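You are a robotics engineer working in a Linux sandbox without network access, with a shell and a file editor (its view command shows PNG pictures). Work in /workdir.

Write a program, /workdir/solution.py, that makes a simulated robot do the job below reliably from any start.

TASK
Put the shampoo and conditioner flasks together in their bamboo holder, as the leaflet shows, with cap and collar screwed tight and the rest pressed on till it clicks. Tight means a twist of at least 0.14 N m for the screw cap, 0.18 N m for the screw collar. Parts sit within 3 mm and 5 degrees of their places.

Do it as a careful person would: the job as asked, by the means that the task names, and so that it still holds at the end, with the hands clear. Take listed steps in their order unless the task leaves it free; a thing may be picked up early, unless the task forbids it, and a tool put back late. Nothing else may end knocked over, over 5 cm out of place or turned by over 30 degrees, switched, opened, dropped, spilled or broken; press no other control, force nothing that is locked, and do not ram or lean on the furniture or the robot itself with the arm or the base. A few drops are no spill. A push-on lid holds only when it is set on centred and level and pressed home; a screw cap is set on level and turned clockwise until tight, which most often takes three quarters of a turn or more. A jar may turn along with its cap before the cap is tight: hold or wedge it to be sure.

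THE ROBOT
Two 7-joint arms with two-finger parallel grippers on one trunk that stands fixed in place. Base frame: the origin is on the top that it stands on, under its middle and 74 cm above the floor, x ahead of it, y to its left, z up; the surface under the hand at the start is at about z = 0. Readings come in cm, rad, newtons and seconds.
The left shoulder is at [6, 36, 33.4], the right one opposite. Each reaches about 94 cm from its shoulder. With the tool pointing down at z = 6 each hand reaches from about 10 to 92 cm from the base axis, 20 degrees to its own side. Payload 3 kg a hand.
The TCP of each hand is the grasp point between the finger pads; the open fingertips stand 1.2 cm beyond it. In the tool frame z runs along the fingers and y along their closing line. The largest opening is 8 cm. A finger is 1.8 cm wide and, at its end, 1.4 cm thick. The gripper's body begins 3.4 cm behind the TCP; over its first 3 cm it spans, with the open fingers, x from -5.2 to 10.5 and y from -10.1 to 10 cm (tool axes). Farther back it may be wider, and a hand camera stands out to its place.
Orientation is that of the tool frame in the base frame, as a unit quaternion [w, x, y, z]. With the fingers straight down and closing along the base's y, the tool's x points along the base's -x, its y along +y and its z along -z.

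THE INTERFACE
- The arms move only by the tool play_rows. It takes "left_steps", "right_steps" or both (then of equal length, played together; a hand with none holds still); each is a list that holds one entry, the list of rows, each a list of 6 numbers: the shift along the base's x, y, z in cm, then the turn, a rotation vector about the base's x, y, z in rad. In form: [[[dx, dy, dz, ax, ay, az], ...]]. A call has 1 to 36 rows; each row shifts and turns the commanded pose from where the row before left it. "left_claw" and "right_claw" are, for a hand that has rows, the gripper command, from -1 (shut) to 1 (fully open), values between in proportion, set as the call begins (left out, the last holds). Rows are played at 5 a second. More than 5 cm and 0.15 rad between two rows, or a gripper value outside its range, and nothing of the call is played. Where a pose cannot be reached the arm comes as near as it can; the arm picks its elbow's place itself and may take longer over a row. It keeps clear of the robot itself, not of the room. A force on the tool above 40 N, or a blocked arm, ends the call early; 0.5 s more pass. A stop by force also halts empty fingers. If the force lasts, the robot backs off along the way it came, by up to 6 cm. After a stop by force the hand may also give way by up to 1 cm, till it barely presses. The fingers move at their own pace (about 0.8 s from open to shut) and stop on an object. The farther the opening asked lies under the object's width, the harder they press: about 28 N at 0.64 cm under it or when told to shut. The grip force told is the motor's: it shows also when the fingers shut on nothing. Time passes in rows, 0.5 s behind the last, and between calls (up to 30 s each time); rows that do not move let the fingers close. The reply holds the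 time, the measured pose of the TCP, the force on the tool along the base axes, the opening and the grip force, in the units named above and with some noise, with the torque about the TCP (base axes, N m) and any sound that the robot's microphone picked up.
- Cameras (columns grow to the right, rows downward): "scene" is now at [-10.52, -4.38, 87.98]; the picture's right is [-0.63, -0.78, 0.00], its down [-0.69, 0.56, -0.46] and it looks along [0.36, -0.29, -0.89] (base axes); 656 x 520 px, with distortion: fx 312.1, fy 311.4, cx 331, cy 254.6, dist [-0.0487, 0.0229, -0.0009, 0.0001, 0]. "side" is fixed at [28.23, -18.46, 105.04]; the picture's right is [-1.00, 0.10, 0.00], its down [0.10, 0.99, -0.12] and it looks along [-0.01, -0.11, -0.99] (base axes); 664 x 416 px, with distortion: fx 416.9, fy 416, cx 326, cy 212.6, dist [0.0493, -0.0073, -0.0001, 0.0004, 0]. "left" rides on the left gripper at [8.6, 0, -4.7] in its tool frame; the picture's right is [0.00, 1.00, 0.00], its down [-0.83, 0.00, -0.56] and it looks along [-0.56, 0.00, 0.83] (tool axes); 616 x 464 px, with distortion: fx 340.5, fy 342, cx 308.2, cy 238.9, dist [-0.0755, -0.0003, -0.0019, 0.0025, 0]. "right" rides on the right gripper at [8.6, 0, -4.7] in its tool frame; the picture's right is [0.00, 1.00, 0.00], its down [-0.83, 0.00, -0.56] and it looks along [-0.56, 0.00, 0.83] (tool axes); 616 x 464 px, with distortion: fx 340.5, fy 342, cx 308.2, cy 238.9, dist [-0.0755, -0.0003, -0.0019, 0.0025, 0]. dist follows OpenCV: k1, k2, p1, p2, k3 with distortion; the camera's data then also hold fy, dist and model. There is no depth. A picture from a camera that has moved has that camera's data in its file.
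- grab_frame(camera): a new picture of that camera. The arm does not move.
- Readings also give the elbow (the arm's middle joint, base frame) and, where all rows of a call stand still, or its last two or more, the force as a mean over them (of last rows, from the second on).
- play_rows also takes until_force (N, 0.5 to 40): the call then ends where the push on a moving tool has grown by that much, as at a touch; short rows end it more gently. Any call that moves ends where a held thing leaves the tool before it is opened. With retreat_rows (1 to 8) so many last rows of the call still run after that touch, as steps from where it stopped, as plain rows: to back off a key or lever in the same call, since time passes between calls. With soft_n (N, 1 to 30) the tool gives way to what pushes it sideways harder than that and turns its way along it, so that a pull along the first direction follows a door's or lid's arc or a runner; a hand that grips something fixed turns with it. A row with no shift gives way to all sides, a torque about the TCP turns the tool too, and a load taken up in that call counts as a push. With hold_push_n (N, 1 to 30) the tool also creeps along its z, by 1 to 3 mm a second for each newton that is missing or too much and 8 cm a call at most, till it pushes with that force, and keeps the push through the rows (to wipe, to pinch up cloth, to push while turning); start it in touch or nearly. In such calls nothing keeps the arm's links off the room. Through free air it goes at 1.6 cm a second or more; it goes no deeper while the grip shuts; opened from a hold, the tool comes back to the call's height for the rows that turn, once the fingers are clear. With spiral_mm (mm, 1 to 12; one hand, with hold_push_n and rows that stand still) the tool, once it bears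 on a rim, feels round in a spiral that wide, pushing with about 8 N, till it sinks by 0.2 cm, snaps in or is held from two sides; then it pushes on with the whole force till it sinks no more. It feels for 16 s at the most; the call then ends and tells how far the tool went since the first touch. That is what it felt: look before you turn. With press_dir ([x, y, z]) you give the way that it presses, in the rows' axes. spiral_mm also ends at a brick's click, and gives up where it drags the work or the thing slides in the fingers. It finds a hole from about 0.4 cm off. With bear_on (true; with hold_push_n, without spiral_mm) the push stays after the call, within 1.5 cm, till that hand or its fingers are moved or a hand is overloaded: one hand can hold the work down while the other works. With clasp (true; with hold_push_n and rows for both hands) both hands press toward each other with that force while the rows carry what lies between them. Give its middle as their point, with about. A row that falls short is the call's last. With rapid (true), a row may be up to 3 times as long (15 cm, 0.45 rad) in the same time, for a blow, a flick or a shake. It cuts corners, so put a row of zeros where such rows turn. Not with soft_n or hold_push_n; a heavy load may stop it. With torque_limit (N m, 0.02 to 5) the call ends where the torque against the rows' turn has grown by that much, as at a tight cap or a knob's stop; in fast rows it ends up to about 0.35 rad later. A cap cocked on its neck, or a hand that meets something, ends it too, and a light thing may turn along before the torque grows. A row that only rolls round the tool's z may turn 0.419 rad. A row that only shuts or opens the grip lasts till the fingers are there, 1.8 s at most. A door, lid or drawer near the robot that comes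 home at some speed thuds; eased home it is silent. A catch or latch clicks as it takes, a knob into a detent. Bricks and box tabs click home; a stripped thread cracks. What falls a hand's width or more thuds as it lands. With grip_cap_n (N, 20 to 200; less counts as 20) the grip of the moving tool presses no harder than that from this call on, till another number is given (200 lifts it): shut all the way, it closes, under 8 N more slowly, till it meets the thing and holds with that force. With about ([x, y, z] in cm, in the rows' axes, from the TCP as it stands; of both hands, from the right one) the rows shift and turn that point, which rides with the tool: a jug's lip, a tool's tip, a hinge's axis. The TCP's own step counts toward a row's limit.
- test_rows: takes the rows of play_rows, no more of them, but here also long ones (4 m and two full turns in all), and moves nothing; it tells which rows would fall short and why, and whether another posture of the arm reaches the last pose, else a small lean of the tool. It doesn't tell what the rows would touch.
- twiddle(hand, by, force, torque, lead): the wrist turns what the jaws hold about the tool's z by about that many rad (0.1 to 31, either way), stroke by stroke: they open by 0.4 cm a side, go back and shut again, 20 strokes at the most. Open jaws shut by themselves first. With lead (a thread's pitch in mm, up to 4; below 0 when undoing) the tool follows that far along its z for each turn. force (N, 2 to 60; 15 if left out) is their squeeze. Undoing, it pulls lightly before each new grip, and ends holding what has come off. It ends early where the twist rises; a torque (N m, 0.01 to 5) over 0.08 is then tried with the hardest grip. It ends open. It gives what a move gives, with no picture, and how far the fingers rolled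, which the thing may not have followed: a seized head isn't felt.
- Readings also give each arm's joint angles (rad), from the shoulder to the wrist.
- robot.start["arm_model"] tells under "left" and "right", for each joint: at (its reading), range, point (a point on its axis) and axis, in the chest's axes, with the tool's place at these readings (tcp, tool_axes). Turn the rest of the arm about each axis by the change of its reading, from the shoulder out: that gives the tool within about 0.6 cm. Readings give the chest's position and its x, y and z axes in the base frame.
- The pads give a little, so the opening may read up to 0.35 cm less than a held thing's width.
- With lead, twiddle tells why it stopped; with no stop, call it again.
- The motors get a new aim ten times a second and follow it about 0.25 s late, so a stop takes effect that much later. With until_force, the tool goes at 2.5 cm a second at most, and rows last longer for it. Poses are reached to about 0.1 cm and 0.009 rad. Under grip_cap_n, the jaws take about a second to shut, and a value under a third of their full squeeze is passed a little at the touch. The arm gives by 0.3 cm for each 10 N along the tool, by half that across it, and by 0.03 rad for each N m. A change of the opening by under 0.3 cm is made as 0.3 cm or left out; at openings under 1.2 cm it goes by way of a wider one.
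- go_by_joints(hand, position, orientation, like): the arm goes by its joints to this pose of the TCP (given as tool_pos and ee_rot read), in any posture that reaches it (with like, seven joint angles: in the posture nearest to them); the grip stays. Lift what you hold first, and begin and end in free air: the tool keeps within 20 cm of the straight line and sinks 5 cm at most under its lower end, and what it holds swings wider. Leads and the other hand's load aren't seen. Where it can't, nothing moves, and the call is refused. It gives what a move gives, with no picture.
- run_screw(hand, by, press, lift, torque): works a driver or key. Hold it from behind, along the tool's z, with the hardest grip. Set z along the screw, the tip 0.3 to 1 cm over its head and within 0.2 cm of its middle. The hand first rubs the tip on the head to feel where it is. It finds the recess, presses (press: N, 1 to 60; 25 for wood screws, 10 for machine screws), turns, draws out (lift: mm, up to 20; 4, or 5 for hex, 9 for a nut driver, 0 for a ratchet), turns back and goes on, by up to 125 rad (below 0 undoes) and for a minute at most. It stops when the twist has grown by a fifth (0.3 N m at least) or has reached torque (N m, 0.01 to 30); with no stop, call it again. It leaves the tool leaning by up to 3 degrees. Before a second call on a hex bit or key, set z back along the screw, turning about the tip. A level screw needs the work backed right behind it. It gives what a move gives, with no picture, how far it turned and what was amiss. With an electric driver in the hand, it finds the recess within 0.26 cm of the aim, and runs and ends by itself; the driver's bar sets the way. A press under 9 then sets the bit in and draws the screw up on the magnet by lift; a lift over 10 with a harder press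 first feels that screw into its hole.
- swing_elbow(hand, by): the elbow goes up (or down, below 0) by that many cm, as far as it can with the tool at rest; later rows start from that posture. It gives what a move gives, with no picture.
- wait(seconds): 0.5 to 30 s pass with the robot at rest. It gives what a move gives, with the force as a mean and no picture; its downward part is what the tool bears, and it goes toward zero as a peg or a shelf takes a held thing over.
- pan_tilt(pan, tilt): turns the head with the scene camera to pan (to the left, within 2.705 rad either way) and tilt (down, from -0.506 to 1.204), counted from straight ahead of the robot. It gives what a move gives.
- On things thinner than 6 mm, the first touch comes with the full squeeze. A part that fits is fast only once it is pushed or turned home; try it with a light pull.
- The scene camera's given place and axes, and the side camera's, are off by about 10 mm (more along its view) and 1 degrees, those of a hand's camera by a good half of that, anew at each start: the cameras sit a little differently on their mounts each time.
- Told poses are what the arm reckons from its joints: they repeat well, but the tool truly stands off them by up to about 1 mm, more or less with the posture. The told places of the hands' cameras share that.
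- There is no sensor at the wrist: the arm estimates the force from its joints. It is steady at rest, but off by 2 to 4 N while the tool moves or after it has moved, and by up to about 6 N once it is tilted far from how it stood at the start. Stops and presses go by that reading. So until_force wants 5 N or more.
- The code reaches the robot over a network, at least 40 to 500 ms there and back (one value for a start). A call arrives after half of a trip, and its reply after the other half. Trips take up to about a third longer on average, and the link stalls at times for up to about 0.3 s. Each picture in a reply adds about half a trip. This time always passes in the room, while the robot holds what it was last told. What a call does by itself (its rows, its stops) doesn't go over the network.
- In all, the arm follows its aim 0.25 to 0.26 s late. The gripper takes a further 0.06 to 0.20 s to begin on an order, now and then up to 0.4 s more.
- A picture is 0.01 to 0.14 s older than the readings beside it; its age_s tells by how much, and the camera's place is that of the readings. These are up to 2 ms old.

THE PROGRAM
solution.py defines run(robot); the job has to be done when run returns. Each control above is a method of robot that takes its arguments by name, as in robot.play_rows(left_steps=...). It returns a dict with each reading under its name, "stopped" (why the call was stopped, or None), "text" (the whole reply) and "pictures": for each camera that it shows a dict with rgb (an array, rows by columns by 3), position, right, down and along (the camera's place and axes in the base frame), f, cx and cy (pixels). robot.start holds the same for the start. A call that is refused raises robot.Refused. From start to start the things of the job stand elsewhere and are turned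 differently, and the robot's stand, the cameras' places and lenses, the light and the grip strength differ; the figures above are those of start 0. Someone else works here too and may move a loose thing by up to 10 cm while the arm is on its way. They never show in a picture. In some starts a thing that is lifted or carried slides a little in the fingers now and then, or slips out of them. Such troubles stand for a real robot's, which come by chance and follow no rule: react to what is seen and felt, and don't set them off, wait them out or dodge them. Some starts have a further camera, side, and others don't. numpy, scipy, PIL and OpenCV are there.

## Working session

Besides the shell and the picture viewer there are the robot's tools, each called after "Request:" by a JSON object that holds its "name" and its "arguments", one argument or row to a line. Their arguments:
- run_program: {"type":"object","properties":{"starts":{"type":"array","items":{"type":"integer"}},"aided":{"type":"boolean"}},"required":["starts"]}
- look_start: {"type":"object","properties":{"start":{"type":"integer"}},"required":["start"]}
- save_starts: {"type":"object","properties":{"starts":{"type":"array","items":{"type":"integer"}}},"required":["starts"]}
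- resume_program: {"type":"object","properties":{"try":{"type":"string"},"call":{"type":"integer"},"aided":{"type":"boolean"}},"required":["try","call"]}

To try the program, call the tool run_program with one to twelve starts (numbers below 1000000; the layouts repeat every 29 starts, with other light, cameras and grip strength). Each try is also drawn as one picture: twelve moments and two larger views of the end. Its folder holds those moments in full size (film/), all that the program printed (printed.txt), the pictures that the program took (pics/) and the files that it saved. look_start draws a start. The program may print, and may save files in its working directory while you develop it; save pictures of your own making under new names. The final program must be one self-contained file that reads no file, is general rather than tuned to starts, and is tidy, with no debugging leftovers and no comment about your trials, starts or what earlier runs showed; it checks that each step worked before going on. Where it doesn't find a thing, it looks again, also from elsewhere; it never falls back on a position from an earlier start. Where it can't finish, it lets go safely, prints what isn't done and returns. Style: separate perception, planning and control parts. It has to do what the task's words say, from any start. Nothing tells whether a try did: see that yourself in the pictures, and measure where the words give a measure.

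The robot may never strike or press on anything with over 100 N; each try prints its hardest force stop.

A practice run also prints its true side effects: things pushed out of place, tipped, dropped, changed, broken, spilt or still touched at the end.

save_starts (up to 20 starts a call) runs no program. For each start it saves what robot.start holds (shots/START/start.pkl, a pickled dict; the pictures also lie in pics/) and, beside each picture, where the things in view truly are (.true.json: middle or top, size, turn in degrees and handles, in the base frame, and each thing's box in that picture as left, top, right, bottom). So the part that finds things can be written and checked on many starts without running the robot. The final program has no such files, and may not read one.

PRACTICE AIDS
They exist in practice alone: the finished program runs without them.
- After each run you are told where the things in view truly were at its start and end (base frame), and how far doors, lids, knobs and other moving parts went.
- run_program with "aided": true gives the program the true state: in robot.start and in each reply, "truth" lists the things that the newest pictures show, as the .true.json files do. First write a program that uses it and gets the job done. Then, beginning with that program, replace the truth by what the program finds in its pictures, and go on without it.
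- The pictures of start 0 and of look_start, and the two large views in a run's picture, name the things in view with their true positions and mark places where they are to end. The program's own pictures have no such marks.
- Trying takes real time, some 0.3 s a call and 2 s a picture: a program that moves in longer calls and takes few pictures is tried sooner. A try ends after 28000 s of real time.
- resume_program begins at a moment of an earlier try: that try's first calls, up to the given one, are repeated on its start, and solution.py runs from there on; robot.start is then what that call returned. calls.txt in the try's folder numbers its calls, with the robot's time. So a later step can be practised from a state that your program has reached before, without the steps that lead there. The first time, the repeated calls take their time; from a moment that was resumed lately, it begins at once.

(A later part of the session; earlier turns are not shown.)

```bash
cd /workdir && ls dev && wc -l dev/k_*.py && cat dev/k_job.py
```

```text
ba.py
build.sh
calls.py
d2.py
d3.py
data.py
diag.py
draw.py
explore2.py
explore_base.py
fake.py
fakeall.sh
feas.py
feas.sh
held.sh
k_arm.py
k_arms.py
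k_coll.py
k_eyes.py
k_fit.py
k_geom.py
k_head.py
k_job.py
k_model.py
k_parts.py
k_plan.py
k_see.py
k_view.py
kin0.py
lib.py
mast.py
mont.py
p_col.py
probe_an.py
probe_an2.py
probe_an3.py
rect.py
sub.py
t_ask.py
t_cal.py
t_cal2.py
t_col.py
t_crop.py
t_det.py
t_det2.py
t_flip.py
t_held.py
t_held2.py
t_held3.py
t_held4.py
t_hem.py
t_pad.py
t_replay.py
t_rest.py
t_shape.py
t_state.py
t_sup.py
train.py
vis.py
why.py
x_eyes.py
x_geo.py
x_log.py
x_phys.py
x_phys2.py
x_phys3.py
x_probe.py
x_rig.py
x_watch.py
   111 dev/k_arm.py
   128 dev/k_arms.py
   237 dev/k_coll.py
   181 dev/k_eyes.py
   132 dev/k_fit.py
    85 dev/k_geom.py
     8 dev/k_head.py
   495 dev/k_job.py
   145 dev/k_model.py
   190 dev/k_parts.py
   506 dev/k_plan.py
   155 dev/k_see.py
   214 dev/k_view.py
  2587 total


# --------------------------------------------------------------------------
# Control: the job
# --------------------------------------------------------------------------

TRIES = 8
SEARCH_LOOKS = 30
TOUCH = 7.0         # force that counts as a touch
PRESSES = (16.0, 30.0)
THREAD_PITCH = 3.0  # mm
THREAD_RISE = 0.6   # a cap rests this far above its seat before it is turned
SEATED = 0.28       # a part this near its seat's height is home


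class Job:
    def __init__(self, robot):
        self.arms, self.world = Arms(robot), World()
        self.eyes, self.planner = Eyes(self.world), None
        self.hand = None                    # the hand at work
        self.parked = {}                    # hand: posture
        self.bound_for = None               # the hand and posture last travelled to
        self.held, self.grasp = None, None
        self.done, self.fast = [], set()    # fast: parts that have clicked, or have been turned tight

    # ---- getting about

    def spheres(self, hand):
        carrying = self.held and hand == self.hand
        return tool_spheres(self.arms.opening(hand), load_spheres(self.held, inverse(self.grasp.tool)) if carrying else None)

    def travel(self, hand, posture):
        solids = self.planner.solids([self.held]) + self.planner.unknown_solids()
        space, self.bound_for = Space(hand, solids, self.arms.joints(other_hand(hand))), (hand, posture)
        route = plan_route(space, self.arms.joints(hand), posture, self.spheres(hand))
        if route is None:
            raise Blocked(f"no clear route for the {hand} arm")
        self.parked.pop(hand, None)
        for waypoint in route:
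            if self.held and hand == self.hand:
                self.arms.glide(hand, waypoint)
                self.check_hold()
            else:
                self.arms.swing(hand, waypoint)

    def shun(self):
        """Notes that the posture last travelled to has led to trouble."""
        hand, posture = self.bound_for
        self.planner.shunned[hand].append(posture)

    def park(self, hand, posture):
        if hand not in self.parked:
            self.travel(hand, self.planner.ready(hand))
        self.travel(hand, posture)
        self.parked[hand] = posture

    def use(self, hand, work=None):
        """Makes this the hand at work, with the other arm out of the way of the work."""
        idle = other_hand(hand)
        posture = self.planner.parked(idle, work)
        if idle not in self.parked or (posture is not self.planner.parked(idle) and (posture != self.parked[idle]).any()):
            self.park(idle, posture)
        self.hand = hand
        if hand in self.parked:
            self.travel(hand, self.planner.ready(hand))

    def back_off(self, distance=APPROACH):
        self.arms.line(self.hand, backed(self.arms.tool(self.hand), distance))

    # ---- looking

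    def see(self, camera=None):
        camera = camera or self.hand
        picture = self.arms.picture(camera)
        if self.held:
            self.world.poses[self.held] = self.arms.tool(self.hand) @ inverse(self.grasp.tool)
        hold = (self.arms.tool(camera), self.arms.opening(camera)) if camera in HANDS else (None, None)
        return self.eyes.view(camera, picture, self.arms.both(), *hold)

    def look_at(self, target, distance, used):
        """A picture of a point from a side that none of the used tool poses had; None if there is no such view."""
        reach = self.planner.view(self.hand, target, distance, self.spheres(self.hand), used, self.arms.both())
        if reach is None:
            return None
        used.append(reach.tool)
        try:
            self.travel(self.hand, reach.posture)
        except Blocked:
            self.shun()
            return None
        return self.see()

    def find_leaflet(self):
        """The leaflet tells on which side the wall is, so it is looked for before the arms swing."""
        pan, tilt = self.arms.state["head pan, tilt"]
        for turned in (0, 0.5, -0.5, 1.1, -1.1):
            if turned:
                self.arms.call("pan_tilt", pan=pan + turned, tilt=tilt - 0.1)
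            if self.eyes.discover(self.see("scene"), [LEAFLET]):
                return
        raise Failure("the leaflet is nowhere to be seen")

    def find_missing(self):
        """Looks about, from ever other places, until it is known where every thing is."""
        used, checked, unseen, looks, idle = [], [], np.ones(len(SEARCH_GRID)), 0, 0
        while looks < SEARCH_LOOKS:
            if self.hand not in self.eyes.mounts and HOLDER not in self.world.missing():
                self.calibrate()
            missing = self.world.missing(self.held)
            unsure = [name for name in sorted(self.world.unsure) if checked.count(name) < 4]
            if not missing and not unsure:
                self.world.unsure.clear()
                return
            self.rise()
            searching = missing and (looks < 4 or not unsure)
            if searching:
                target, looks = self.planner.search_spot(missing[0], unseen), looks + 1
                unseen[np.linalg.norm(SEARCH_GRID - target, axis=1) < 8] /= 2
                view = self.look_at(target, 36 if looks < 9 else 28, used)
            else:
                checked.append(unsure[0])
                view = self.look_at(self.planner.telling_spot(unsure[0]), 30, used)
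            if view is not None:
                self.eyes.review(view, None, self.held)
                unseen *= 1 - 0.95 * view.coverage(SEARCH_GRID) if searching else 1
            idle = 0 if missing != self.world.missing(self.held) or set(unsure) - self.world.unsure else idle + 1
            if idle % 3 == 2 and not self.held:
                self.use(other_hand(self.hand))
        raise Failure(f"the {missing[0]} is nowhere to be seen")

    def rise(self):
        """Takes the hand up above whatever may stand unseen on the table."""
        tool = self.arms.tool(self.hand)
        lowest = (placed_spheres(tool, self.spheres(self.hand))[:, 2] - self.spheres(self.hand)[:, 3]).min()
        for target in (shifted(tool, (UNKNOWN_HEIGHT + 1 - lowest) * UP), backed(tool, 6)) if lowest < UNKNOWN_HEIGHT else ():
            way = follow(self.hand, self.arms.joints(self.hand), target)
            if way is not None and self.planner.space(self.hand, [self.held]).full_gap(way, self.spheres(self.hand)).min() > 0.3:
                self.arms.line(self.hand, target)
                return

    def calibrate(self):
        """Finds how the working hand's camera sits on its mount, from views all round the holder."""
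        views, used = [], []
        for distance in (38, 27, 33, 24, 30, 36):
            if len(views) >= 4 and self.eyes.calibrate(views):
                return
            view = self.look_at(middle_of(HOLDER, self.world.poses[HOLDER]), distance, used)
            if view is not None:
                self.eyes.review(view)
                views.append(view)
            if HOLDER in self.world.lost:
                raise Setback("the holder is not where it was")
        if not self.eyes.calibrate(views):
            raise Setback(f"the {self.hand} camera could not be calibrated")

    def prepare(self, hand, work=None):
        self.use(hand, work)
        if hand not in self.eyes.mounts:
            self.calibrate()
            return False
        return True

    def survey(self):
        self.arms.raise_both(12)
        self.find_leaflet()
        self.planner = Planner(self.world)
        self.travel(self.planner.wall_hand, self.planner.ready(self.planner.wall_hand))
        self.use(self.planner.wall_hand)
        self.eyes.discover(self.see("scene"), [HOLDER])

    # ---- taking things up and putting them down

    def sight(self, name, strict=False):
        """Measures where a thing is now. Plans no longer hold if it, or one near it, has been moved."""
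        view, before = self.see(), self.world.poses[name]
        moved = self.eyes.review(view, name, self.held, strict)
        return view, not moved and apart(name, before, self.world.poses[name]) < MOVED

    def close_in(self, aim):
        """Moves the open fingers slowly round a thing; draws back if they meet something on the way."""
        try:
            self.arms.move(self.hand, aim, 0.5, until_force=2 * TOUCH)
        except Blocked:
            self.back_off()
            raise

    def take(self, transfer):
        """Closes the fingers on a thing."""
        name, hand, grasp, arms = transfer.name, self.hand, transfer.grasp, self.arms
        arms.grip(hand, grasp.opening)
        self.travel(hand, transfer.pick.posture)
        if not self.sight(name, strict=name != HOLDER)[1]:
            raise Setback(f"things have moved about the {name}")
        T, planned = self.world.poses[name], transfer.pick.tool @ inverse(grasp.tool)
        aim = (T if name == HOLDER else nearest_likeness(SHAPES[name], T, planned)) @ grasp.tool
        arms.move(hand, backed(aim, APPROACH / 2))
        self.close_in(aim)
        if not self.sight(name)[1]:
            self.back_off()
            raise Setback(f"things have moved about the {name}")
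        self.world.put(name, T, self.world.doubts[name])     # the sight from farther off is the more exact one
        arms.align(hand, aim)
        arms.grip(hand, 0)
        if not 0.45 * min(grasp.span, 2) < arms.opening(hand) < grasp.span + 0.45:
            arms.grip(hand, grasp.opening)
            self.back_off()
            self.eyes.forget(name)
            raise Setback(f"the {name} is not in the grip as it should be")
        self.held, self.grasp = name, grasp._replace(span=arms.opening(hand))

    def check_hold(self):
        if self.held and self.arms.opening(self.hand) < EMPTY:
            name, self.held = self.held, None
            self.world.lose(name, self.arms.tool(self.hand))
            raise Setback(f"the {name} slipped out of the fingers")

    def measure_hold(self, view):
        """Updates the grasp to how the part really sits in the fingers."""
        T = self.eyes.locate_held(view, self.held)
        if T is not None:
            self.grasp = self.grasp._replace(tool=inverse(T) @ view.tool)

    def aim_for(self, T):
        """The tool pose that brings the held part to pose T."""
        now = self.arms.tool(self.hand) @ inverse(self.grasp.tool)
        return nearest_likeness(SHAPES[self.held], T, now) @ self.grasp.tool

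    def release(self):
        self.arms.grip(self.hand, max(self.grasp.opening, self.arms.opening(self.hand) + 1))
        self.held = None

    def lift(self):
        tool = self.arms.tool(self.hand)
        self.arms.line(self.hand, shifted(tool, 0.8 * UP), 0.8)
        self.check_hold()
        self.arms.line(self.hand, lifted(tool), 2)
        self.check_hold()

    def put_down(self, spot=None):
        """Stands or lays the held part on a bare spot of the table."""
        name, hand = self.held, self.hand
        for _ in range(3):
            reach, landed = self.planner.put_down(hand, name, self.grasp, spot)
            self.travel(hand, reach.posture)
            view = self.see()
            self.measure_hold(view)
            if not self.eyes.review(view, None, name):
                break
            spot = None
        aim, landed = touch_down(name, self.grasp, reach.tool, landed)
        self.arms.move(hand, shifted(aim, 1.2 * UP), 2)
        self.arms.line(hand, shifted(aim, -0.3 * UP), 0.25, until_force=TOUCH - 1)
        self.check_hold()
        self.world.put(name, landed)
        self.release()
        self.back_off()
        self.sight(name, strict=True)

    def drag(self, target):
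        """Slides the held thing to a pose, barely off the table."""
        name, tool = self.held, self.arms.tool(self.hand)
        shift = (target - self.world.poses[name])[:3, 3] * [1, 1, 0]
        self.arms.line(self.hand, shifted(tool, 0.5 * UP), 0.5)
        self.arms.line(self.hand, shifted(tool, shift + 0.5 * UP), 0.5, until_force=25)
        self.arms.line(self.hand, shifted(self.arms.tool(self.hand), -0.5 * UP), 0.25)
        self.world.put(name, shifted(self.world.poses[name], (self.arms.tool(self.hand) - tool)[:3, 3] * [1, 1, 0]))
        self.release()
        self.back_off()
        self.sight(name, strict=name != HOLDER)

    # ---- fitting

    def height_over_seat(self, step):
        return (self.arms.tool(self.hand) @ inverse(self.grasp.tool))[2, 3] - self.world.seat(step)[2, 3]

    def hover(self, step):
        """Brings the held part over its seat and measures both; tells whether that is in reach."""
        self.use(self.hand, self.world.seat(step)[:3, 3])
        for _ in range(4):
            self.find_missing()
            reach = self.planner.place(self.hand, step, self.grasp)
            if reach is None:
                return False
            self.travel(self.hand, reach.posture)
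            for _ in range(3):
                view, unmoved = self.sight(step.base)
                if not unmoved:
                    break
                self.measure_hold(view)
                above = shifted(self.aim_for(self.world.seat(step)), (self.world.free_height(step) + HOVER / 2) * UP)
                gap = pose_gap(self.arms.tool(self.hand), above)
                if np.linalg.norm(gap[3:]) > 0.35:
                    break
                self.arms.align(self.hand, above)
                self.check_hold()
                if np.linalg.norm(gap[:2]) < 0.25 and np.linalg.norm(gap[3:]) < 0.05:
                    return True
        return False

    def insert(self, step, feel):
        """Lowers the held part onto its seat and presses it on; tells whether it went in."""
        arms, hand, self.arms.latched = self.arms, self.hand, False
        limit = {"set": 0.5, "press": 0.4, "screw": THREAD_RISE + 0.4}[step.fixing]
        touched = arms.line(hand, shifted(self.aim_for(self.world.seat(step)), -1.2 * UP), 0.35, until_force=TOUCH)
        self.check_hold()
        if not touched:
            self.eyes.forget(HOLDER)
            return False
        if feel and self.height_over_seat(step) > limit:
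            arms.push_down(hand, 10, spiral_mm=4)
        if step.fixing == "press":
            self.press_home()
        elif self.height_over_seat(step) > limit:
            arms.push_down(hand, 10)
        self.check_hold()
        return arms.latched or self.height_over_seat(step) < limit

    def press_home(self):
        for force in PRESSES:
            if not self.arms.latched:
                self.arms.push_down(self.hand, force)

    def leave(self, step):
        """Draws the hand back from a seated part, and notes whether that has clicked and stayed home."""
        self.back_off()
        if self.arms.latched:
            self.fast.add(step.name)

    def fit(self, step):
        """Puts the held part on its seat and lets go of it."""
        for attempt in range(3):
            if not self.hover(step):
                break
            above = self.arms.tool(self.hand)
            if self.insert(step, feel=attempt > 0):
                self.release()
                self.world.fix(step)
                self.fast.discard(step.name)
                if step.fixing == "screw":
                    self.screw(step)
                self.leave(step)
                return
            self.arms.line(self.hand, shifted(self.arms.tool(self.hand), (above[2, 3] + 1 - self.arms.tool(self.hand)[2, 3]) * UP), 1)
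        raise Setback(f"the {step.name} did not go on")

    def screw(self, step, rise=THREAD_RISE):
        """Turns a cap that lies on its thread, between the open fingers, until it is tight."""
        for _ in range(3):
            upright = self.world.seat(step) @ pose([0, 0, step.grip + rise], tool_down(0))
            heading = heading_of(self.arms.tool(self.hand)) - heading_of(upright)
            self.arms.align(self.hand, pose(upright[:3, 3], yawed(heading) @ upright[:3, :3]))
            reply = self.arms.call("twiddle", hand=self.hand, by=15, force=20, torque=step.twist, lead=THREAD_PITCH)
            if "rose to the torque" in (reply["stopped"] or ""):
                self.fast.add(step.name)
                return
            rise = THREAD_RISE / 2

    def return_to(self, step, plan, opening):
        """Brings a hand back over a seated part; gives the tool pose at the part. plan(hand) gives a reach or None."""
        hand = next((hand for hand in (self.hand, other_hand(self.hand)) if plan(hand)), None)
        if hand is None:
            raise Failure(f"the {step.name} is out of reach on its seat")
        self.prepare(hand, self.world.seat(step)[:3, 3])
        reach, before = plan(hand), self.world.seat(step)
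        self.arms.grip(hand, opening)
        if reach is not None:
            self.travel(hand, reach.posture)
        if reach is None or not self.sight(step.base)[1]:
            raise Setback(f"things have moved about the {step.base}")
        return shifted(reach.tool, (self.world.seat(step) - before)[:3, 3])

    def press_again(self, step):
        """Presses a seated part home with the shut fingertips."""
        top = self.return_to(step, lambda hand: self.planner.press(hand, step, self.arms.joints(hand)), 0)
        self.arms.move(self.hand, backed(top, 2))
        self.arms.latched = False
        self.arms.line(self.hand, backed(top, -0.5), 0.3, until_force=TOUCH)
        self.press_home()
        if not self.arms.latched:
            self.arms.line(self.hand, backed(self.arms.tool(self.hand), -0.5), 0.05, until_force=5)
        self.leave(step)
        self.arms.grip(self.hand, WIDEST)

    def screw_again(self, step, rise):
        """Takes hold of a cap once more; one that stopped too high is eased back before it is turned on."""
        grasp = fitting_grasps(step)[0]
        aim = shifted(self.return_to(step, lambda hand: self.planner.place(hand, step, grasp), grasp.opening), rise * UP)
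        self.arms.move(self.hand, backed(aim, 4))
        self.close_in(aim)
        if step.name in self.fast:
            self.fast.remove(step.name)
            self.arms.call("twiddle", hand=self.hand, by=-3, force=20)
            self.arms.grip(self.hand, grasp.opening)
        self.screw(step, rise)
        self.back_off()

    def is_home(self, step, rise, repeats):
        """Judges a part by how far it is seen to stand above its seat, and by what was felt and heard."""
        if step.fixing == "screw":
            return step.name in self.fast and rise < SEATED
        if step.fixing == "set" or step.name in self.fast or repeats > 1:
            return rise < 2 * SEATED
        return repeats > 0 and rise < SEATED

    def confirm(self, step):
        """Looks whether a part is home, and presses or turns it again if it is not."""
        used = []
        for attempt in range(4):
            rise = self.eyes.rise_on_seat(self.see(), step)
            for distance in (22, 26) if rise is None else ():
                view = self.look_at(self.world.seat(step)[:3, 3], distance, used)
                rise = rise if rise is not None or view is None else self.eyes.rise_on_seat(view, step)
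            if rise is None:
                self.world.lose(step.name, self.world.seat(step))
                raise Setback(f"the {step.name} is not on its seat")
            if self.is_home(step, rise, attempt):
                self.done.append(step.name)
                return
            if step.fixing == "screw":
                self.screw_again(step, min(rise, 2 * THREAD_RISE))
            else:
                self.press_again(step)
        raise Failure(f"the {step.name} does not go home")

    # ---- the whole

    def carry_out(self, transfer):
        if not self.prepare(transfer.hand, self.world.poses[transfer.name][:3, 3]):
            return
        self.take(transfer)
        if transfer.dragged:
            self.drag(transfer.spot)
            return
        self.lift()
        if transfer.spot is None:
            self.fit(next(step for step in STEPS if step.name == transfer.name))
        else:
            self.put_down(transfer.spot)

    def advance(self, step):
        """Does the next thing that a step needs."""
        if self.held:
            self.put_down()
        self.find_missing()
        if step.name in self.world.bases:
            self.confirm(step)
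            return
        move = None if self.world.bases else self.planner.early_move(self.hand)
        move = move or self.planner.transfer(step, self.hand)
        if move is None:
            raise Failure(f"there is no way to bring the {step.name} to its seat")
        self.carry_out(move)

    def work(self):
        self.survey()
        for step in STEPS:
            setbacks = 0
            for _ in range(3 * TRIES):
                try:
                    self.advance(step)
                except Setback as setback:
                    setbacks += 1
                    print(f"{step.name}: {setback}")
                    if isinstance(setback, Blocked):
                        self.shun()
                    with contextlib.suppress(Setback):
                        self.check_hold()
                if step.name in self.done or setbacks == TRIES:
                    break
            if step.name not in self.done:
                raise Failure(f"the {step.name} could not be fitted")

    def withdraw(self):
        """Puts down what is held and takes the hand clear of the work."""
        if self.held:
            with contextlib.suppress(Setback, Failure, self.arms.robot.Refused):
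                self.put_down()
        if self.held:
            self.arms.line(self.hand, shifted(self.arms.tool(self.hand), -40 * UP), 0.5, until_force=TOUCH)
            self.release()
            self.back_off()
        if self.hand:
            with contextlib.suppress(Setback):
                self.travel(self.hand, self.planner.ready(self.hand))


def run(robot):
    job = Job(robot)
    try:
        job.work()
    except (Failure, Setback, robot.Refused) as problem:
        print(f"Stopped: {problem}.")
    job.withdraw()
    left = [step.name for step in STEPS if step.name not in job.done]
    print("Not done: " + ", ".join(left) if left else "Both flasks are put together in their holder.")
```

```bash
cd /workdir && cat dev/k_plan.py
```

```text
# --------------------------------------------------------------------------
# Planning: grasps, views, and which hand takes a part where
# --------------------------------------------------------------------------

APPROACH = 9.0      # a part is looked at from this far before it is grasped
HOVER = 3.0         # gap under a held part while its place is looked at
LIFT = 5.0
UNKNOWN_HEIGHT = 16.0   # nothing but the leaflet stands taller on the table
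OUT_OF_REACH = 100.0
END_GRIP = 9.0      # cost of gripping an oval by its ends, between which it tends to twist
HOLDER_SHIFTS = (4.0, 7.0)
SEARCH_GRID = np.array([(x, y, 1.0) for x in range(-2, 76, 3) for y in range(-69, 70, 3)])
CLEARANCE = 0.35    # kept between the tool and things; more in plans for later, less as a last resort
READY = {"wall": np.array([1.0, -0.6, 0, 2.2, 0, 1.45, -0.8]), "room": np.array([-0.2, -0.4, 0, 2.1, 0, 1.4, -0.8])}
PARKED = {"wall": np.array([0.9, -0.75, 0, 1.6, 0, 2.2, -0.8]), "room": np.array([-2.0, -0.3, 0, 2.1, 0, 1.4, -0.8])}

Grasp = namedtuple("Grasp", "tool span opening cost")       # tool: its pose in the part's frame
Reach = namedtuple("Reach", "cost tool posture")            # posture: where the straight way to the tool pose begins
Landing = namedtuple("Landing", "cost tool pose")           # the tool as a part touches down, and the part as it settles
Transfer = namedtuple("Transfer", "cost name hand grasp pick spot dragged", defaults=(False,))  # spot: None for the seat

HOLDER_GRASPS = [      # by the web between the pockets, or by an end wall
    Grasp(pose([x, 0.45, 3.4], yawed(heading) @ turn([0, lean, 0]) @ tool_down(0)), span, span + 1.1, abs(x) / 5 + abs(lean))
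    for x, span in ((0, 4.6), (9.4, 2.4), (-9.4, 2.4)) for heading in (PI / 2, -PI / 2) for lean in (0, 0.25, -0.25)]


def cheapest(options):
    return min(filter(None, options), key=lambda option: option.cost, default=None)


def solids_of(name, T, doubt=0.0):
    if name == HOLDER:
        return [Solid(T @ pose([0, 0, HOLDER_SIZE[2] / 2]), HOLDER_SIZE / 2)]
    if name == LEAFLET:
        width, height = LEAFLET_SIZE
        return [Solid(T @ LEAFLET_SHEET @ pose([0, 7, height / 2]), np.add((width / 2, 7, height / 2), 1.4 * doubt + 0.1))]
    shape = SHAPES[name]
    z, a, b = shape.rings[:, :3].T
    shoulder = shape.height if shape.round else z[a > b].max()
    solids = [Solid(T @ pose([0, 0, shoulder / 2]), (a.max(), b.max(), shoulder / 2), 0.9 * b.max())]
    if shoulder < shape.height:
        solids.append(Solid(T @ pose([0, 0, shape.height / 2]), (a[-1], a[-1], shape.height / 2), a[-1]))
    return solids


def load_spheres(name, held):
    shape = SHAPES[name]
    half = np.array([shape.length / 2, shape.width / 2, 0])
    spheres = spheres_in(-half, half + [0, 0, shape.height], min(shape.width, shape.height) / 2)
    return np.c_[apply(held, spheres[:, :3]), spheres[:, 3] * 1.25]


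def lifted(tool):
    """Where the tool goes with a part that it has taken: up, and partly back the way it came."""
    return shifted(tool, LIFT * unit(UP - tool[:3, 2]))


def grasp_at(name, tool, span, cost):
    """The grasp at a tool pose, drawn back till the palm clears the part; a list of one, or none."""
    for back in (0, 0.4, 0.8):
        centres = placed_spheres(backed(tool, back), HAND_SPHERES)
        if min((solid.distance(centres) - HAND_SPHERES[:, 3]).min() for solid in solids_of(name, np.eye(4))) > 0.25:
            return [Grasp(backed(tool, back), span, min(WIDEST, span + 1.5), cost + back)]
    return []


def fitting_grasps(step):
    """Grasps with which a part can be put on its seat: from above, and slanted for an oval one."""
    shape, found = SHAPES[step.name], []
    if shape.round:
        return grasp_at(step.name, pose([0, 0, step.grip], tool_down(0)), shape.width, 0)
    for across, span in ((0, shape.width), (PI / 2, shape.length)):
        for pitch in np.radians([0, 20, -20, 35, -35, 48, -48, 65, -65, 88]):
            tool = pose([0, 0, step.grip], yawed(across) @ turn([0, pitch, 0]) @ tool_down(0))
            cost = (0.5 + 0.5 * abs(pitch) if pitch else 0) + (END_GRIP if across else 0)
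            found += grasp_at(step.name, tool, span, cost)
    return sorted(found, key=lambda grasp: grasp.cost)


def table_grasps(name, rest, fine):
    """Grasps for moving a part about on the table; fine adds awkward ones for a part that is hemmed in."""
    shape, found, resting = SHAPES[name], [], rest.pose
    if 0 < rest.tilt < PI:
        axis = middle_of(name, resting)[2]
        holds = [(PI / 2 + half, shape.length, share * shape.height, max(1.6, axis + 0.6), 0.5 + 4 * abs(share))
                 for half in (0, PI) for share in (0, 0.18, -0.18)]
        holds += [(half, shape.height, 0, axis + 1.3, 2.5) for half in (0, PI) if not shape.round]
    else:
        spans = [(0, shape.width, 0)] + ([] if shape.round else [(PI / 2, shape.length, END_GRIP / 3)])
        depths = [(1.8, 0.5)] + ([(0.7, 2.5), (0, 3.5)] if fine and shape.round else [])
        holds = [(heading, span, 0, max(1.7, shape.height - depth - (0 if shape.round else shape.height / 12)), cost + extra)
                 for heading, span, extra in spans for depth, cost in depths]
    leans = np.radians(np.arange(-72, 73, 6) if fine else [0, 15, -15, 27, -27, 42, -42, 48])
    skews = (0, 0.14, -0.14, 0.28, -0.28) if fine and not shape.round else (0,)
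    for heading, span, offset, height, cost in holds:
        for skew in skews:
            chord = span / math.cos(skew) + 1.8 * abs(math.tan(skew))
            for lean in leans if chord < WIDEST - 0.35 else []:
                aside = offset + min(0.6, 1.5 * abs(lean)) * np.sign(lean)
                tool = pose(rotation=yawed(heading + skew)) @ pose([aside, 0, height], turn([0, lean, 0]) @ tool_down(0))
                found += grasp_at(name, inverse(resting) @ tool, chord, cost + 0.7 * abs(lean) + 8 * abs(skew))
    return sorted(found, key=lambda grasp: grasp.cost)


def pinches(name, T):
    """Rough grasps from all sides, good enough to drag a part by."""
    points, spheres, found = apply(T, SHAPES[name].hull), tool_spheres(WIDEST), []
    top = points[:, 2].max()
    for heading, lean in itertools.product(np.arange(24) * PI / 12, np.radians(np.arange(-30, 61, 6))):
        R = yawed(heading) @ turn([0, lean, 0]) @ tool_down(0)
        span, height = np.ptp(points @ R[:, 1]), max(top - 1.8, 0.45 - (spheres[:, :3] @ R[2] - spheres[:, 3]).min())
        if span < WIDEST - 0.6 and height < top + 0.4:
            for aside in (0, 0.4, 0.8):
                place = middle_of(name, T) * [1, 1, 0] + yawed(heading) @ [np.sign(lean) * aside + lean / 2, 0, height]
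                found += grasp_at(name, inverse(T) @ pose(place, R), span, span + abs(lean) + 3 * aside)
    return sorted(found, key=lambda grasp: grasp.cost)


def landings(name, grasp):
    """The ways to set a held part down at the origin. It may touch down askew, so long as it then falls into a rest."""
    shape, spheres, best = SHAPES[name], tool_spheres(grasp.opening), {}
    leans = np.radians(np.arange(-48, 89))
    for lean, R in zip(leans, turn(np.outer(leans, [0, 1, 0])) @ tool_down(0) @ grasp.tool[:3, :3].T):
        part = shape.grounded(R)
        rest = shape.rest_for(part)
        side = unit(R[2, :2]) if shape.round else np.array([0, math.copysign(1, R[2, 1])])
        up = R @ np.r_[math.sin(rest.tilt) * side, math.cos(rest.tilt)]
        fall = math.acos(min(1, up[2]))
        share = fall / max(0.1, rest.most - rest.tilt if tilt_of(part) > rest.tilt else rest.tilt - rest.least)
        cost, kind = 12 * share ** 2 + 2 * fall + max(0, lean - 0.85) * 5, (rest.tilt, lean > 0.85)
        if share < (0.85 if shape.round else 0.4) and (kind not in best or cost < best[kind].cost):
            tool = part @ grasp.tool
            if Space.gap(placed_spheres(tool, spheres), spheres[:, 3], [], FINGER_SPHERES) > 0.4:
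                best[kind] = Landing(cost, tool, shape.grounded(turn(fall * unit(np.cross(up, UP))) @ R))
    return list(best.values())


def touch_down(name, grasp, tool, spot):
    """The tool's and the part's pose of a planned landing, made good for how the part is really held."""
    for landing in sorted(landings(name, grasp), key=lambda landing: landing.cost):
        if abs(tilt_of(landing.pose) - tilt_of(spot)) < 0.1 and abs(math.asin(landing.tool[2, 0]) - math.asin(tool[2, 0])) < 0.2:
            place = pose(middle_of(name, spot) * [1, 1, 0], yawed(math.atan2(-tool[0, 1], tool[1, 1])))
            return place @ landing.tool, place @ landing.pose
    return tool, spot


class Planner:
    """Chooses among hands, grasps and postures, with the idle arm parked."""

    def __init__(self, world):
        self.world, self.shunned = world, {hand: [] for hand in HANDS}
        self.clearance, self.early_moves = CLEARANCE, []
        self.wall_hand = max(HANDS, key=lambda hand: foot_of(hand) @ world.poses[LEAFLET][:3, 1])
        self.sides = {self.wall_hand: "wall", other_hand(self.wall_hand): "room"}

    def wall(self):
        """The wall runs behind the leaflet and past the nearer arm."""
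        leaflet = self.world.poses[LEAFLET]
        back = leaflet[:3, 1]
        behind, beside = leaflet[:3, 3] + 13 * back, foot_of(self.wall_hand) + 25 * back
        along = unit(behind - beside)
        normal = unit(back - (back @ along) * along)
        return Solid(pose(behind + 50 * normal, np.c_[along, normal, UP]), (300, 50, 300))

    def parked(self, hand, work=None):
        """An idle arm's posture; it turns its back on work that comes near its foot, and leans away."""
        x, y = (np.inf, 0) if work is None else (work - foot_of(hand))[:2]
        if self.sides[hand] == "wall" or math.hypot(x, y) > 27:
            return PARKED[self.sides[hand]]
        away = math.atan2(y if hand == "right" else -y, x) - PI
        return np.array([min((-2.7, -2.1, -1.5), key=lambda q: abs(q - away)), 0.5, 0, 1.5, 0, 1.2, -0.8])

    def ready(self, hand):
        return READY[self.sides[hand]]

    def solids(self, without=()):
        return [solid for name, T in self.world.poses.items() if name not in without
                for solid in solids_of(name, T, self.world.doubts[name])] + [self.wall()]

    def unknown_solids(self):
        """Where things may stand that have not been found yet."""
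        names = [name for name in [*self.world.missing(), *self.world.unsure] if name != LEAFLET]
        heights = [SHAPES[name].height if name in SHAPES else HOLDER_SIZE[2] for name in names]
        return [Solid(pose([50, 0, 0]), (50, 90, min(UNKNOWN_HEIGHT, max(heights) + 1)))] if heights else []

    def space(self, hand, without=(), work=None):
        return Space(hand, self.solids(without), self.parked(other_hand(hand), work))

    def reach(self, space, choices, tool, ways, near=None, bound=np.inf):
        """The easiest of some tool poses. ways(T) gives the poses that straight moves lead from or to."""
        best, choices = None, np.array([T for T in choices if abs(T[2, 1]) < 0.25 and T[2, 2] < 0.1])
        for T in choices[space.tool_gap(choices, tool) > self.clearance] if len(choices) else []:
            ends = ways(T)
            swept = np.array([T] + [stepped(T, pose_gap(T, end) * share) for end in ends for share in (.2, .45, .7, 1)])
            gap = space.tool_gap(swept, tool).min()
            if gap < self.clearance:
                continue
            for cost, joints in best_postures(space, T, 2, near):
                cost += 0.8 * max(0, 2 - gap)
                if cost >= bound:
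                    break
                paths = [follow(space.hand, joints, end) for end in ends]
                if any(path is None or space.arm_gap(path).min() < 0.3 for path in paths):
                    continue
                posture, passed = paths[0][-1], np.vstack(paths)
                cost += 4 * max(0, 1 - joint_room(passed).min() / 0.15) + self.dislike(space.hand, posture)
                cost += 5 * (passed[:, WRIST_BEND].min() < 0.12)      # a straight wrist makes the forearm swing
                if cost < bound and follow(space.hand, posture, T) is not None:
                    best, bound = Reach(cost, T, posture), cost
        return best

    def dislike(self, hand, posture):
        """Extra cost of a posture for being like ones that have led to trouble."""
        trouble = sum(math.exp(-np.sum((posture - bad) ** 2) / 0.5) for bad in self.shunned[hand])
        return 6 * trouble if trouble < 2.5 else np.inf

    def pick(self, hand, name, grasp, T, bound=np.inf):
        choices = [T @ like @ grasp.tool for like in likenesses(SHAPES[name])]
        return self.reach(self.space(hand, [name], T[:3, 3]), choices, tool_spheres(grasp.opening),
                          lambda tool: [backed(tool, APPROACH), lifted(tool)], bound=bound)

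    def place(self, hand, step, grasp):
        seat, rise = self.world.seat(step), self.world.free_height(step) + HOVER
        choices = [seat @ like @ grasp.tool for like in likenesses(SHAPES[step.name])]

        def ways(tool):
            strokes = [tool @ pose(rotation=yawed(a)) for a in (-1.3, 1.3)] if step.fixing == "screw" else []
            return [shifted(tool, rise * UP), backed(tool, APPROACH)] + strokes

        without = [step.name] + ([] if step.base == HOLDER else self.world.stack(step))
        return self.reach(self.space(hand, without, seat[:3, 3]), choices, tool_spheres(grasp.opening), ways)

    def press(self, hand, step, near=None):
        """The pose in which the shut fingertips touch the top of a seated part."""
        top = self.world.seat(step) @ pose([0, 0, SHAPES[step.name].height + FINGER_REACH])
        choices = [top @ pose(rotation=tool_down(a)) for a in np.arange(12) * PI / 6]
        return self.reach(self.space(hand, self.world.stack(step) + [step.name], top[:3, 3]), choices, tool_spheres(0),
                          lambda tool: [backed(tool, APPROACH)], near)

    def direct(self, step, T, active, places):
        """The best way to bring a part from pose T straight to its seat. places keeps what is worked out."""
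        best = None
        for hand in sorted(HANDS, key=lambda hand: hand != active):
            for index, grasp in enumerate(fitting_grasps(step)):
                cost = grasp.cost + (0 if hand == active else 1.2)
                bound = np.inf if best is None else best.cost
                if cost >= bound or places.get((hand, index), True) is None:
                    continue
                pick = self.pick(hand, step.name, grasp, T, bound - cost)
                if pick is None:
                    continue
                if (hand, index) not in places:
                    places[hand, index] = self.place(hand, step, grasp)
                if places[hand, index] is not None and cost + pick.cost + places[hand, index].cost < bound:
                    best = Transfer(cost + pick.cost + places[hand, index].cost, step.name, hand, grasp, pick, None)
        return best

    def on_table(self, points):
        """Whether points lie among places where things have been seen to stand."""
        anchors = [*map(foot_of, HANDS), *apply(self.world.poses[LEAFLET], [(-21, -9, 0), (21, -9, 0)])]
        hull = cv2.convexHull(np.array([anchor[:2] for anchor in anchors] + self.world.table_marks, np.float32))
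        return np.array([cv2.pointPolygonTest(hull, (float(x), float(y)), False) > 0 for x, y in points[:, :2]])

    def free_spots(self, name):
        """Bare places on the table that are easy for both hands, the best first."""
        points = np.array([(x, y, 4.0) for x in range(10, 70, 2) for y in range(-60, 61, 2)])
        points = points[self.on_table(points)]
        solids = self.solids([name]) + CAMERA_MAST + ARM_FEET
        room = np.min([solid.distance(points - lower * UP) for solid in solids for lower in (0, 3)], 0)
        room -= max(SHAPES[name].length, SHAPES[name].height) / 2
        cost = np.maximum(0, 8 - room)
        for hand in HANDS:
            away = np.linalg.norm((points - foot_of(hand))[:, :2], axis=1)
            cost += 0.4 * np.maximum(0, np.abs(away - 50) - 12)
        spots = []
        for i in np.argsort(cost):
            if room[i] > 2 and all(np.linalg.norm(points[i, :2] - spot[:2]) > 7 for spot in spots):
                spots.append(points[i] * [1, 1, 0])
        return spots[:4]

    def table_picks(self, step, active, enough=12, drawback=lambda grasp: 0):
        """Ways to pick a part up, the best first: (cost, hand, grasp, reach). drawback adds to a grasp's cost."""
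        name, T, picks = step.name, self.world.poses[step.name], []
        for fine in (False, True):
            grasps = table_grasps(name, SHAPES[name].rest_for(T), fine) + ([] if fine else fitting_grasps(step))
            for cost, grasp in sorted(((grasp.cost + drawback(grasp), grasp) for grasp in grasps), key=lambda entry: entry[0]):
                for hand in HANDS:
                    pick = self.pick(hand, name, grasp, T) if len(picks) < enough and cost < OUT_OF_REACH else None
                    if pick is not None:
                        picks.append((cost + pick.cost + (0 if hand == active else 1.2), hand, grasp, pick))
            if picks:
                break
            enough = min(enough, 4)
        return sorted(picks, key=lambda entry: entry[0])

    def ways_down(self, hand, name, grasp, landing, points):
        """The ways to land a held part at some points, the easiest first: (reach, pose of the part)."""
        space, spheres, found = self.space(hand, [name]), tool_spheres(grasp.opening), []
        distinct = 12 if abs(landing.pose[2, 2]) < 0.99 else 1 if SHAPES[name].round else 6
        for point in points:
            for first in range(distinct):
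                choices = [pose(point, yawed(k * PI / 6)) @ landing.tool for k in range(first, 12, distinct)]
                reach = self.reach(space, choices, spheres, lambda tool: [shifted(tool, 4 * UP), backed(tool, APPROACH)])
                if reach is not None:
                    found.append((reach, reach.tool @ inverse(landing.tool) @ landing.pose))
        return sorted(found, key=lambda way: way[0].cost)

    def put_down(self, hand, name, grasp, spot=None):
        """The reach for setting a held part down, and its pose then: as like the given one as can be."""
        def unlikeness(way):
            return 0 if spot is None else np.linalg.norm(pose_gap(spot, nearest_likeness(SHAPES[name], way[1], spot))[3:])

        tilt = 0 if spot is None else tilt_of(spot)
        options = sorted(landings(name, grasp), key=lambda landing: landing.cost + 10 * abs(tilt_of(landing.pose) - tilt))
        for points in ([] if spot is None else [middle_of(name, spot) * [1, 1, 0]], self.free_spots(name)):
            for landing in options:
                ways = self.ways_down(hand, name, grasp, landing, points)
                if ways:
                    return min(ways, key=lambda way: way[0].cost + 20 * unlikeness(way))
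        raise Failure(f"there is no place to put the {name} down")

    def relay(self, step, active, places=None):
        """The best way to move a part to a bare spot; given places, to a pose nearer to being fitted."""
        name, shape, now = step.name, SHAPES[step.name], tilt_of(self.world.poses[step.name])
        points, onward, best = self.free_spots(name), {}, None

        def fits(landing):
            return tilt_of(landing.pose) < (0.1 if shape.round else 2)

        def worth(landing):
            tilt = tilt_of(landing.pose)
            if places is None or fits(landing):
                return landing.cost if tilt < now + 0.2 else np.inf
            return landing.cost + 10 + 5 * tilt if tilt < now - 0.2 else np.inf

        def drawback(grasp):
            return min(map(worth, landings(name, grasp)), default=np.inf)

        for tried, (cost, hand, grasp, pick) in enumerate(self.table_picks(step, active, 16, drawback)):
            if best is not None and tried > 4:
                break
            for landing in landings(name, grasp):
                ways = self.ways_down(hand, name, grasp, landing, points) if worth(landing) < np.inf else []
                for rank, (down, spot) in enumerate(ways):
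                    total = cost - drawback(grasp) + worth(landing) + down.cost
                    if best is not None and (rank > 2 or total + 1 > best.cost):
                        break
                    if places is not None and fits(landing):
                        key = (hand, *spot[:3, 2:].round(1).ravel(), shape.round or round(heading_of(spot) % PI, 1))
                        if key not in onward:
                            onward[key] = self.direct(step, spot, hand, places)
                        total += onward[key].cost if onward[key] else 30 if now > 2 else np.inf
                    if total < (np.inf if best is None else best.cost):
                        best = Transfer(total, name, hand, grasp, pick, spot)
        return best

    def make_way(self, step, active):
        """A move that brings a hemmed-in part into the open, or else a loose neighbour that is in the way."""
        relay, trial, tried = self.relay(step, active), self.after(()), []
        if relay is not None:
            return relay
        middle = middle_of(step.name, self.world.poses[step.name])
        loose = [other for other in self.world.loose() if other != step]
        for other in sorted(loose, key=lambda other: np.linalg.norm(self.world.poses[other.name][:3, 3] - middle))[:4]:
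            del trial.world.poses[other.name]
            tried.append(other)
            if trial.table_picks(step, active, 1):
                return next(filter(None, (self.relay(blocker, active) for blocker in tried[::-1])), None)
        return None

    def transfer(self, step, active):
        """How to get a part on its way: straight to its seat if that is easy, else by way of the table."""
        places = {}
        options = [self.direct(step, self.world.poses[step.name], active, places)]
        if options[0] is None or options[0].cost > 6:
            relay = self.relay(step, active, places)
            options.append(relay and relay._replace(cost=relay.cost + 1))
        best = cheapest(options)
        if best is None and any(self.place(hand, step, grasp) for hand in HANDS for grasp in fitting_grasps(step)):
            return self.make_way(step, active) or self.after((), 0.05).make_way(step, active) or self.drag_clear(step)
        return best

    def drag_clear(self, step):
        """The last resort for a part that lies against something: to pinch it with no room to spare, and drag it off."""
        name, T, close = step.name, self.world.poses[step.name], self.after(())
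        close.world.doubts[LEAFLET] = 0
        solids, grasps = close.solids([name]) + CAMERA_MAST + ARM_FEET, pinches(name, T)
        shifts = np.array([distance * yawed(k * PI / 8)[:, 0] for distance in (5, 8, 11) for k in range(16)])
        ways = middle_of(name, T) + shifts[:, None] * np.linspace(0, 1, 12)[:, None]
        room = np.min([solid.distance(ways) for solid in solids], 0)
        clear = (room.min(1) > min(room[0, 0], MODELS[name].radius) - 0.1) & self.on_table(ways[:, -1])
        for clearance in (CLEARANCE, 0.05, -0.2):
            close.clearance = clearance
            for shift in shifts[clear][np.argsort(-room[clear, -1])][:4]:
                move = close.drag(name, grasps, shift)
                if move is not None:
                    return move
        return None

    def drag(self, name, grasps, shift):
        """The easiest way to slide a thing over the table."""
        T, best = self.world.poses[name], None
        spaces = [self.space(hand, [name], T[:3, 3]) for hand in HANDS]
        for grasp, space in itertools.product(grasps, spaces):
            bound = np.inf if best is None else best.cost - grasp.cost
            pick = bound > 0 and self.reach(
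                space, [T @ grasp.tool], tool_spheres(grasp.opening),
                lambda tool: [backed(tool, APPROACH), shifted(tool, shift), backed(shifted(tool, shift), APPROACH)], bound=bound)
            if pick:
                best = Transfer(pick.cost + grasp.cost, name, space.hand, grasp, pick, shifted(T, shift), True)
        return best

    def after(self, steps, clearance=None):
        """A planner for the state in which these steps are done."""
        planner = copy.deepcopy(self)
        planner.clearance = self.clearance if clearance is None else clearance
        for step in steps:
            planner.world.fix(step)
        return planner

    def early_move(self, active):
        """A move that is needed before the flasks go in, lest a seat or a part be out of reach later; or None."""
        if self.seats_cost() >= OUT_OF_REACH:
            return self.holder_shift(active)
        for index, step in enumerate(STEPS):
            if self.early_moves.count(step) > 3 or self.after(STEPS[:index], CLEARANCE + 0.5).table_picks(step, active, 1):
                continue
            move = self.relay(step, active)
            if move is None and not self.after(STEPS[:index]).table_picks(step, active, 1):
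                move = self.make_way(step, active) or self.holder_shift(active, step)
            if move is not None:
                self.early_moves.append(step)
                return move
        return None

    def seats_cost(self):
        """How awkward the round parts' seats are to reach."""
        planner, total = self.after(()), 0
        for step in STEPS:
            if SHAPES[step.name].round:
                reaches = [planner.place(hand, step, fitting_grasps(step)[0]) for hand in HANDS]
                total += min((reach.cost for reach in reaches if reach), default=OUT_OF_REACH)
            planner.world.fix(step)
        return total

    def holder_shift(self, active, hemmed=None):
        """The least shift of the empty holder that leaves the seats and a hemmed-in part in reach, or what clears its way."""
        holder, options = self.world.poses[HOLDER], []
        outline = apply(holder, spheres_in(HOLDER_SIZE * [-0.5, -0.5, 0], HOLDER_SIZE * [0.5, 0.5, 1], 1.0)[:, :3])

        def bars(solids, shift):
            gaps = np.array([[solid.distance(outline + share * shift).min() for share in (0, 0.5, 1)] for solid in solids])
            return (gaps[:, 1:] < np.minimum(gaps[:, :1], 1.8)).any()

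        for distance in HOLDER_SHIFTS:
            for heading in np.arange(12) * PI / 6:
                shift, trial = distance * yawed(heading)[:, 0], self.after(())
                trial.world.put(HOLDER, shifted(holder, shift))
                if bars(solids_of(LEAFLET, self.world.poses[LEAFLET], 1.0) + CAMERA_MAST + ARM_FEET, shift) or (
                        hemmed and not trial.table_picks(hemmed, None, 1)):
                    continue
                blockers = [step for step in self.world.loose() if bars(solids_of(step.name, self.world.poses[step.name]), shift)]
                options.append((trial.seats_cost() + 10 * len(blockers), shift, blockers))
            for cost, shift, blockers in sorted(options, key=lambda option: option[0]):
                move = cost < OUT_OF_REACH and (self.relay(blockers[0], active) if blockers else self.drag(HOLDER, HOLDER_GRASPS, shift))
                if move:
                    return move
        return None

    def view(self, hand, target, distance, tool, used, arms):
        """A posture whose camera looks at a point, from another side than the used tool poses did. arms: their joints."""
        things = self.solids(self.world.lost) + CAMERA_MAST + ARM_FEET
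        space, best = Space(hand, self.solids() + self.unknown_solids(), arms[other_hand(hand)]), None
        for pitch in (0.0, 0.3, 0.55, -0.25):
            for heading in np.arange(12) * PI / 6:
                R = yawed(heading) @ turn([0, pitch, 0]) @ tool_down(0)
                T = pose(target - R @ (CAMERA_PLACE + distance * CAMERA_SIGHT), R)
                sight = np.linspace(apply(T, CAMERA_PLACE), target, 12)[:-2]
                if space.tool_gap(T[None], tool)[0] < 2.5:
                    continue
                hidden = min(solid.distance(sight).min() for solid in things) < 0.5
                sameness = sum(max(0, T[:3, 1] @ other[:3, 1] + 0.6) ** 2 for other in used[-4:])
                for cost, joints in best_postures(space, T, 1, arms[hand]):
                    cost += 1.5 * sameness + 0.5 * abs(pitch) + 6 * hidden
                    if (best is None or cost < best.cost) and space.arm_gap(joints)[0] > 1.6 and self.dislike(hand, joints) < 5:
                        best = Reach(cost, T, joints)
        return best

    def telling_spot(self, name):
        """The point to look at for a second sight of a thing: its middle, or the leaflet's nearer lower corner."""
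        T = self.world.poses[name]
        if name != LEAFLET:
            return middle_of(name, T)
        corners = apply(T @ LEAFLET_SHEET, [(side * LEAFLET_SIZE[0] / 2, 0, 2) for side in (-1, 1)])
        return min(corners, key=lambda corner: np.linalg.norm(corner - foot_of(self.wall_hand)))

    def search_spot(self, name, unseen):
        """The next point to look at for a missing thing. unseen tells how little each point of the grid has been seen."""
        known = self.world.poses.get(name, self.world.poses.get(HOLDER))
        middle = np.array([30.0, 0, 0]) if known is None else known[:3, 3] * [1, 1, 0]
        bare = np.min([solid.distance(SEARCH_GRID) for solid in self.solids(self.world.lost) + ARM_FEET], 0) > 0.5
        points = SEARCH_GRID[bare]
        chance = unseen[bare] * np.exp(-np.linalg.norm(points - middle, axis=1) / (12 if name in self.world.lost else 25))
        return points[np.argmax([chance[near].sum() for near in KDTree(points).query_ball_point(points, 14)])]
```

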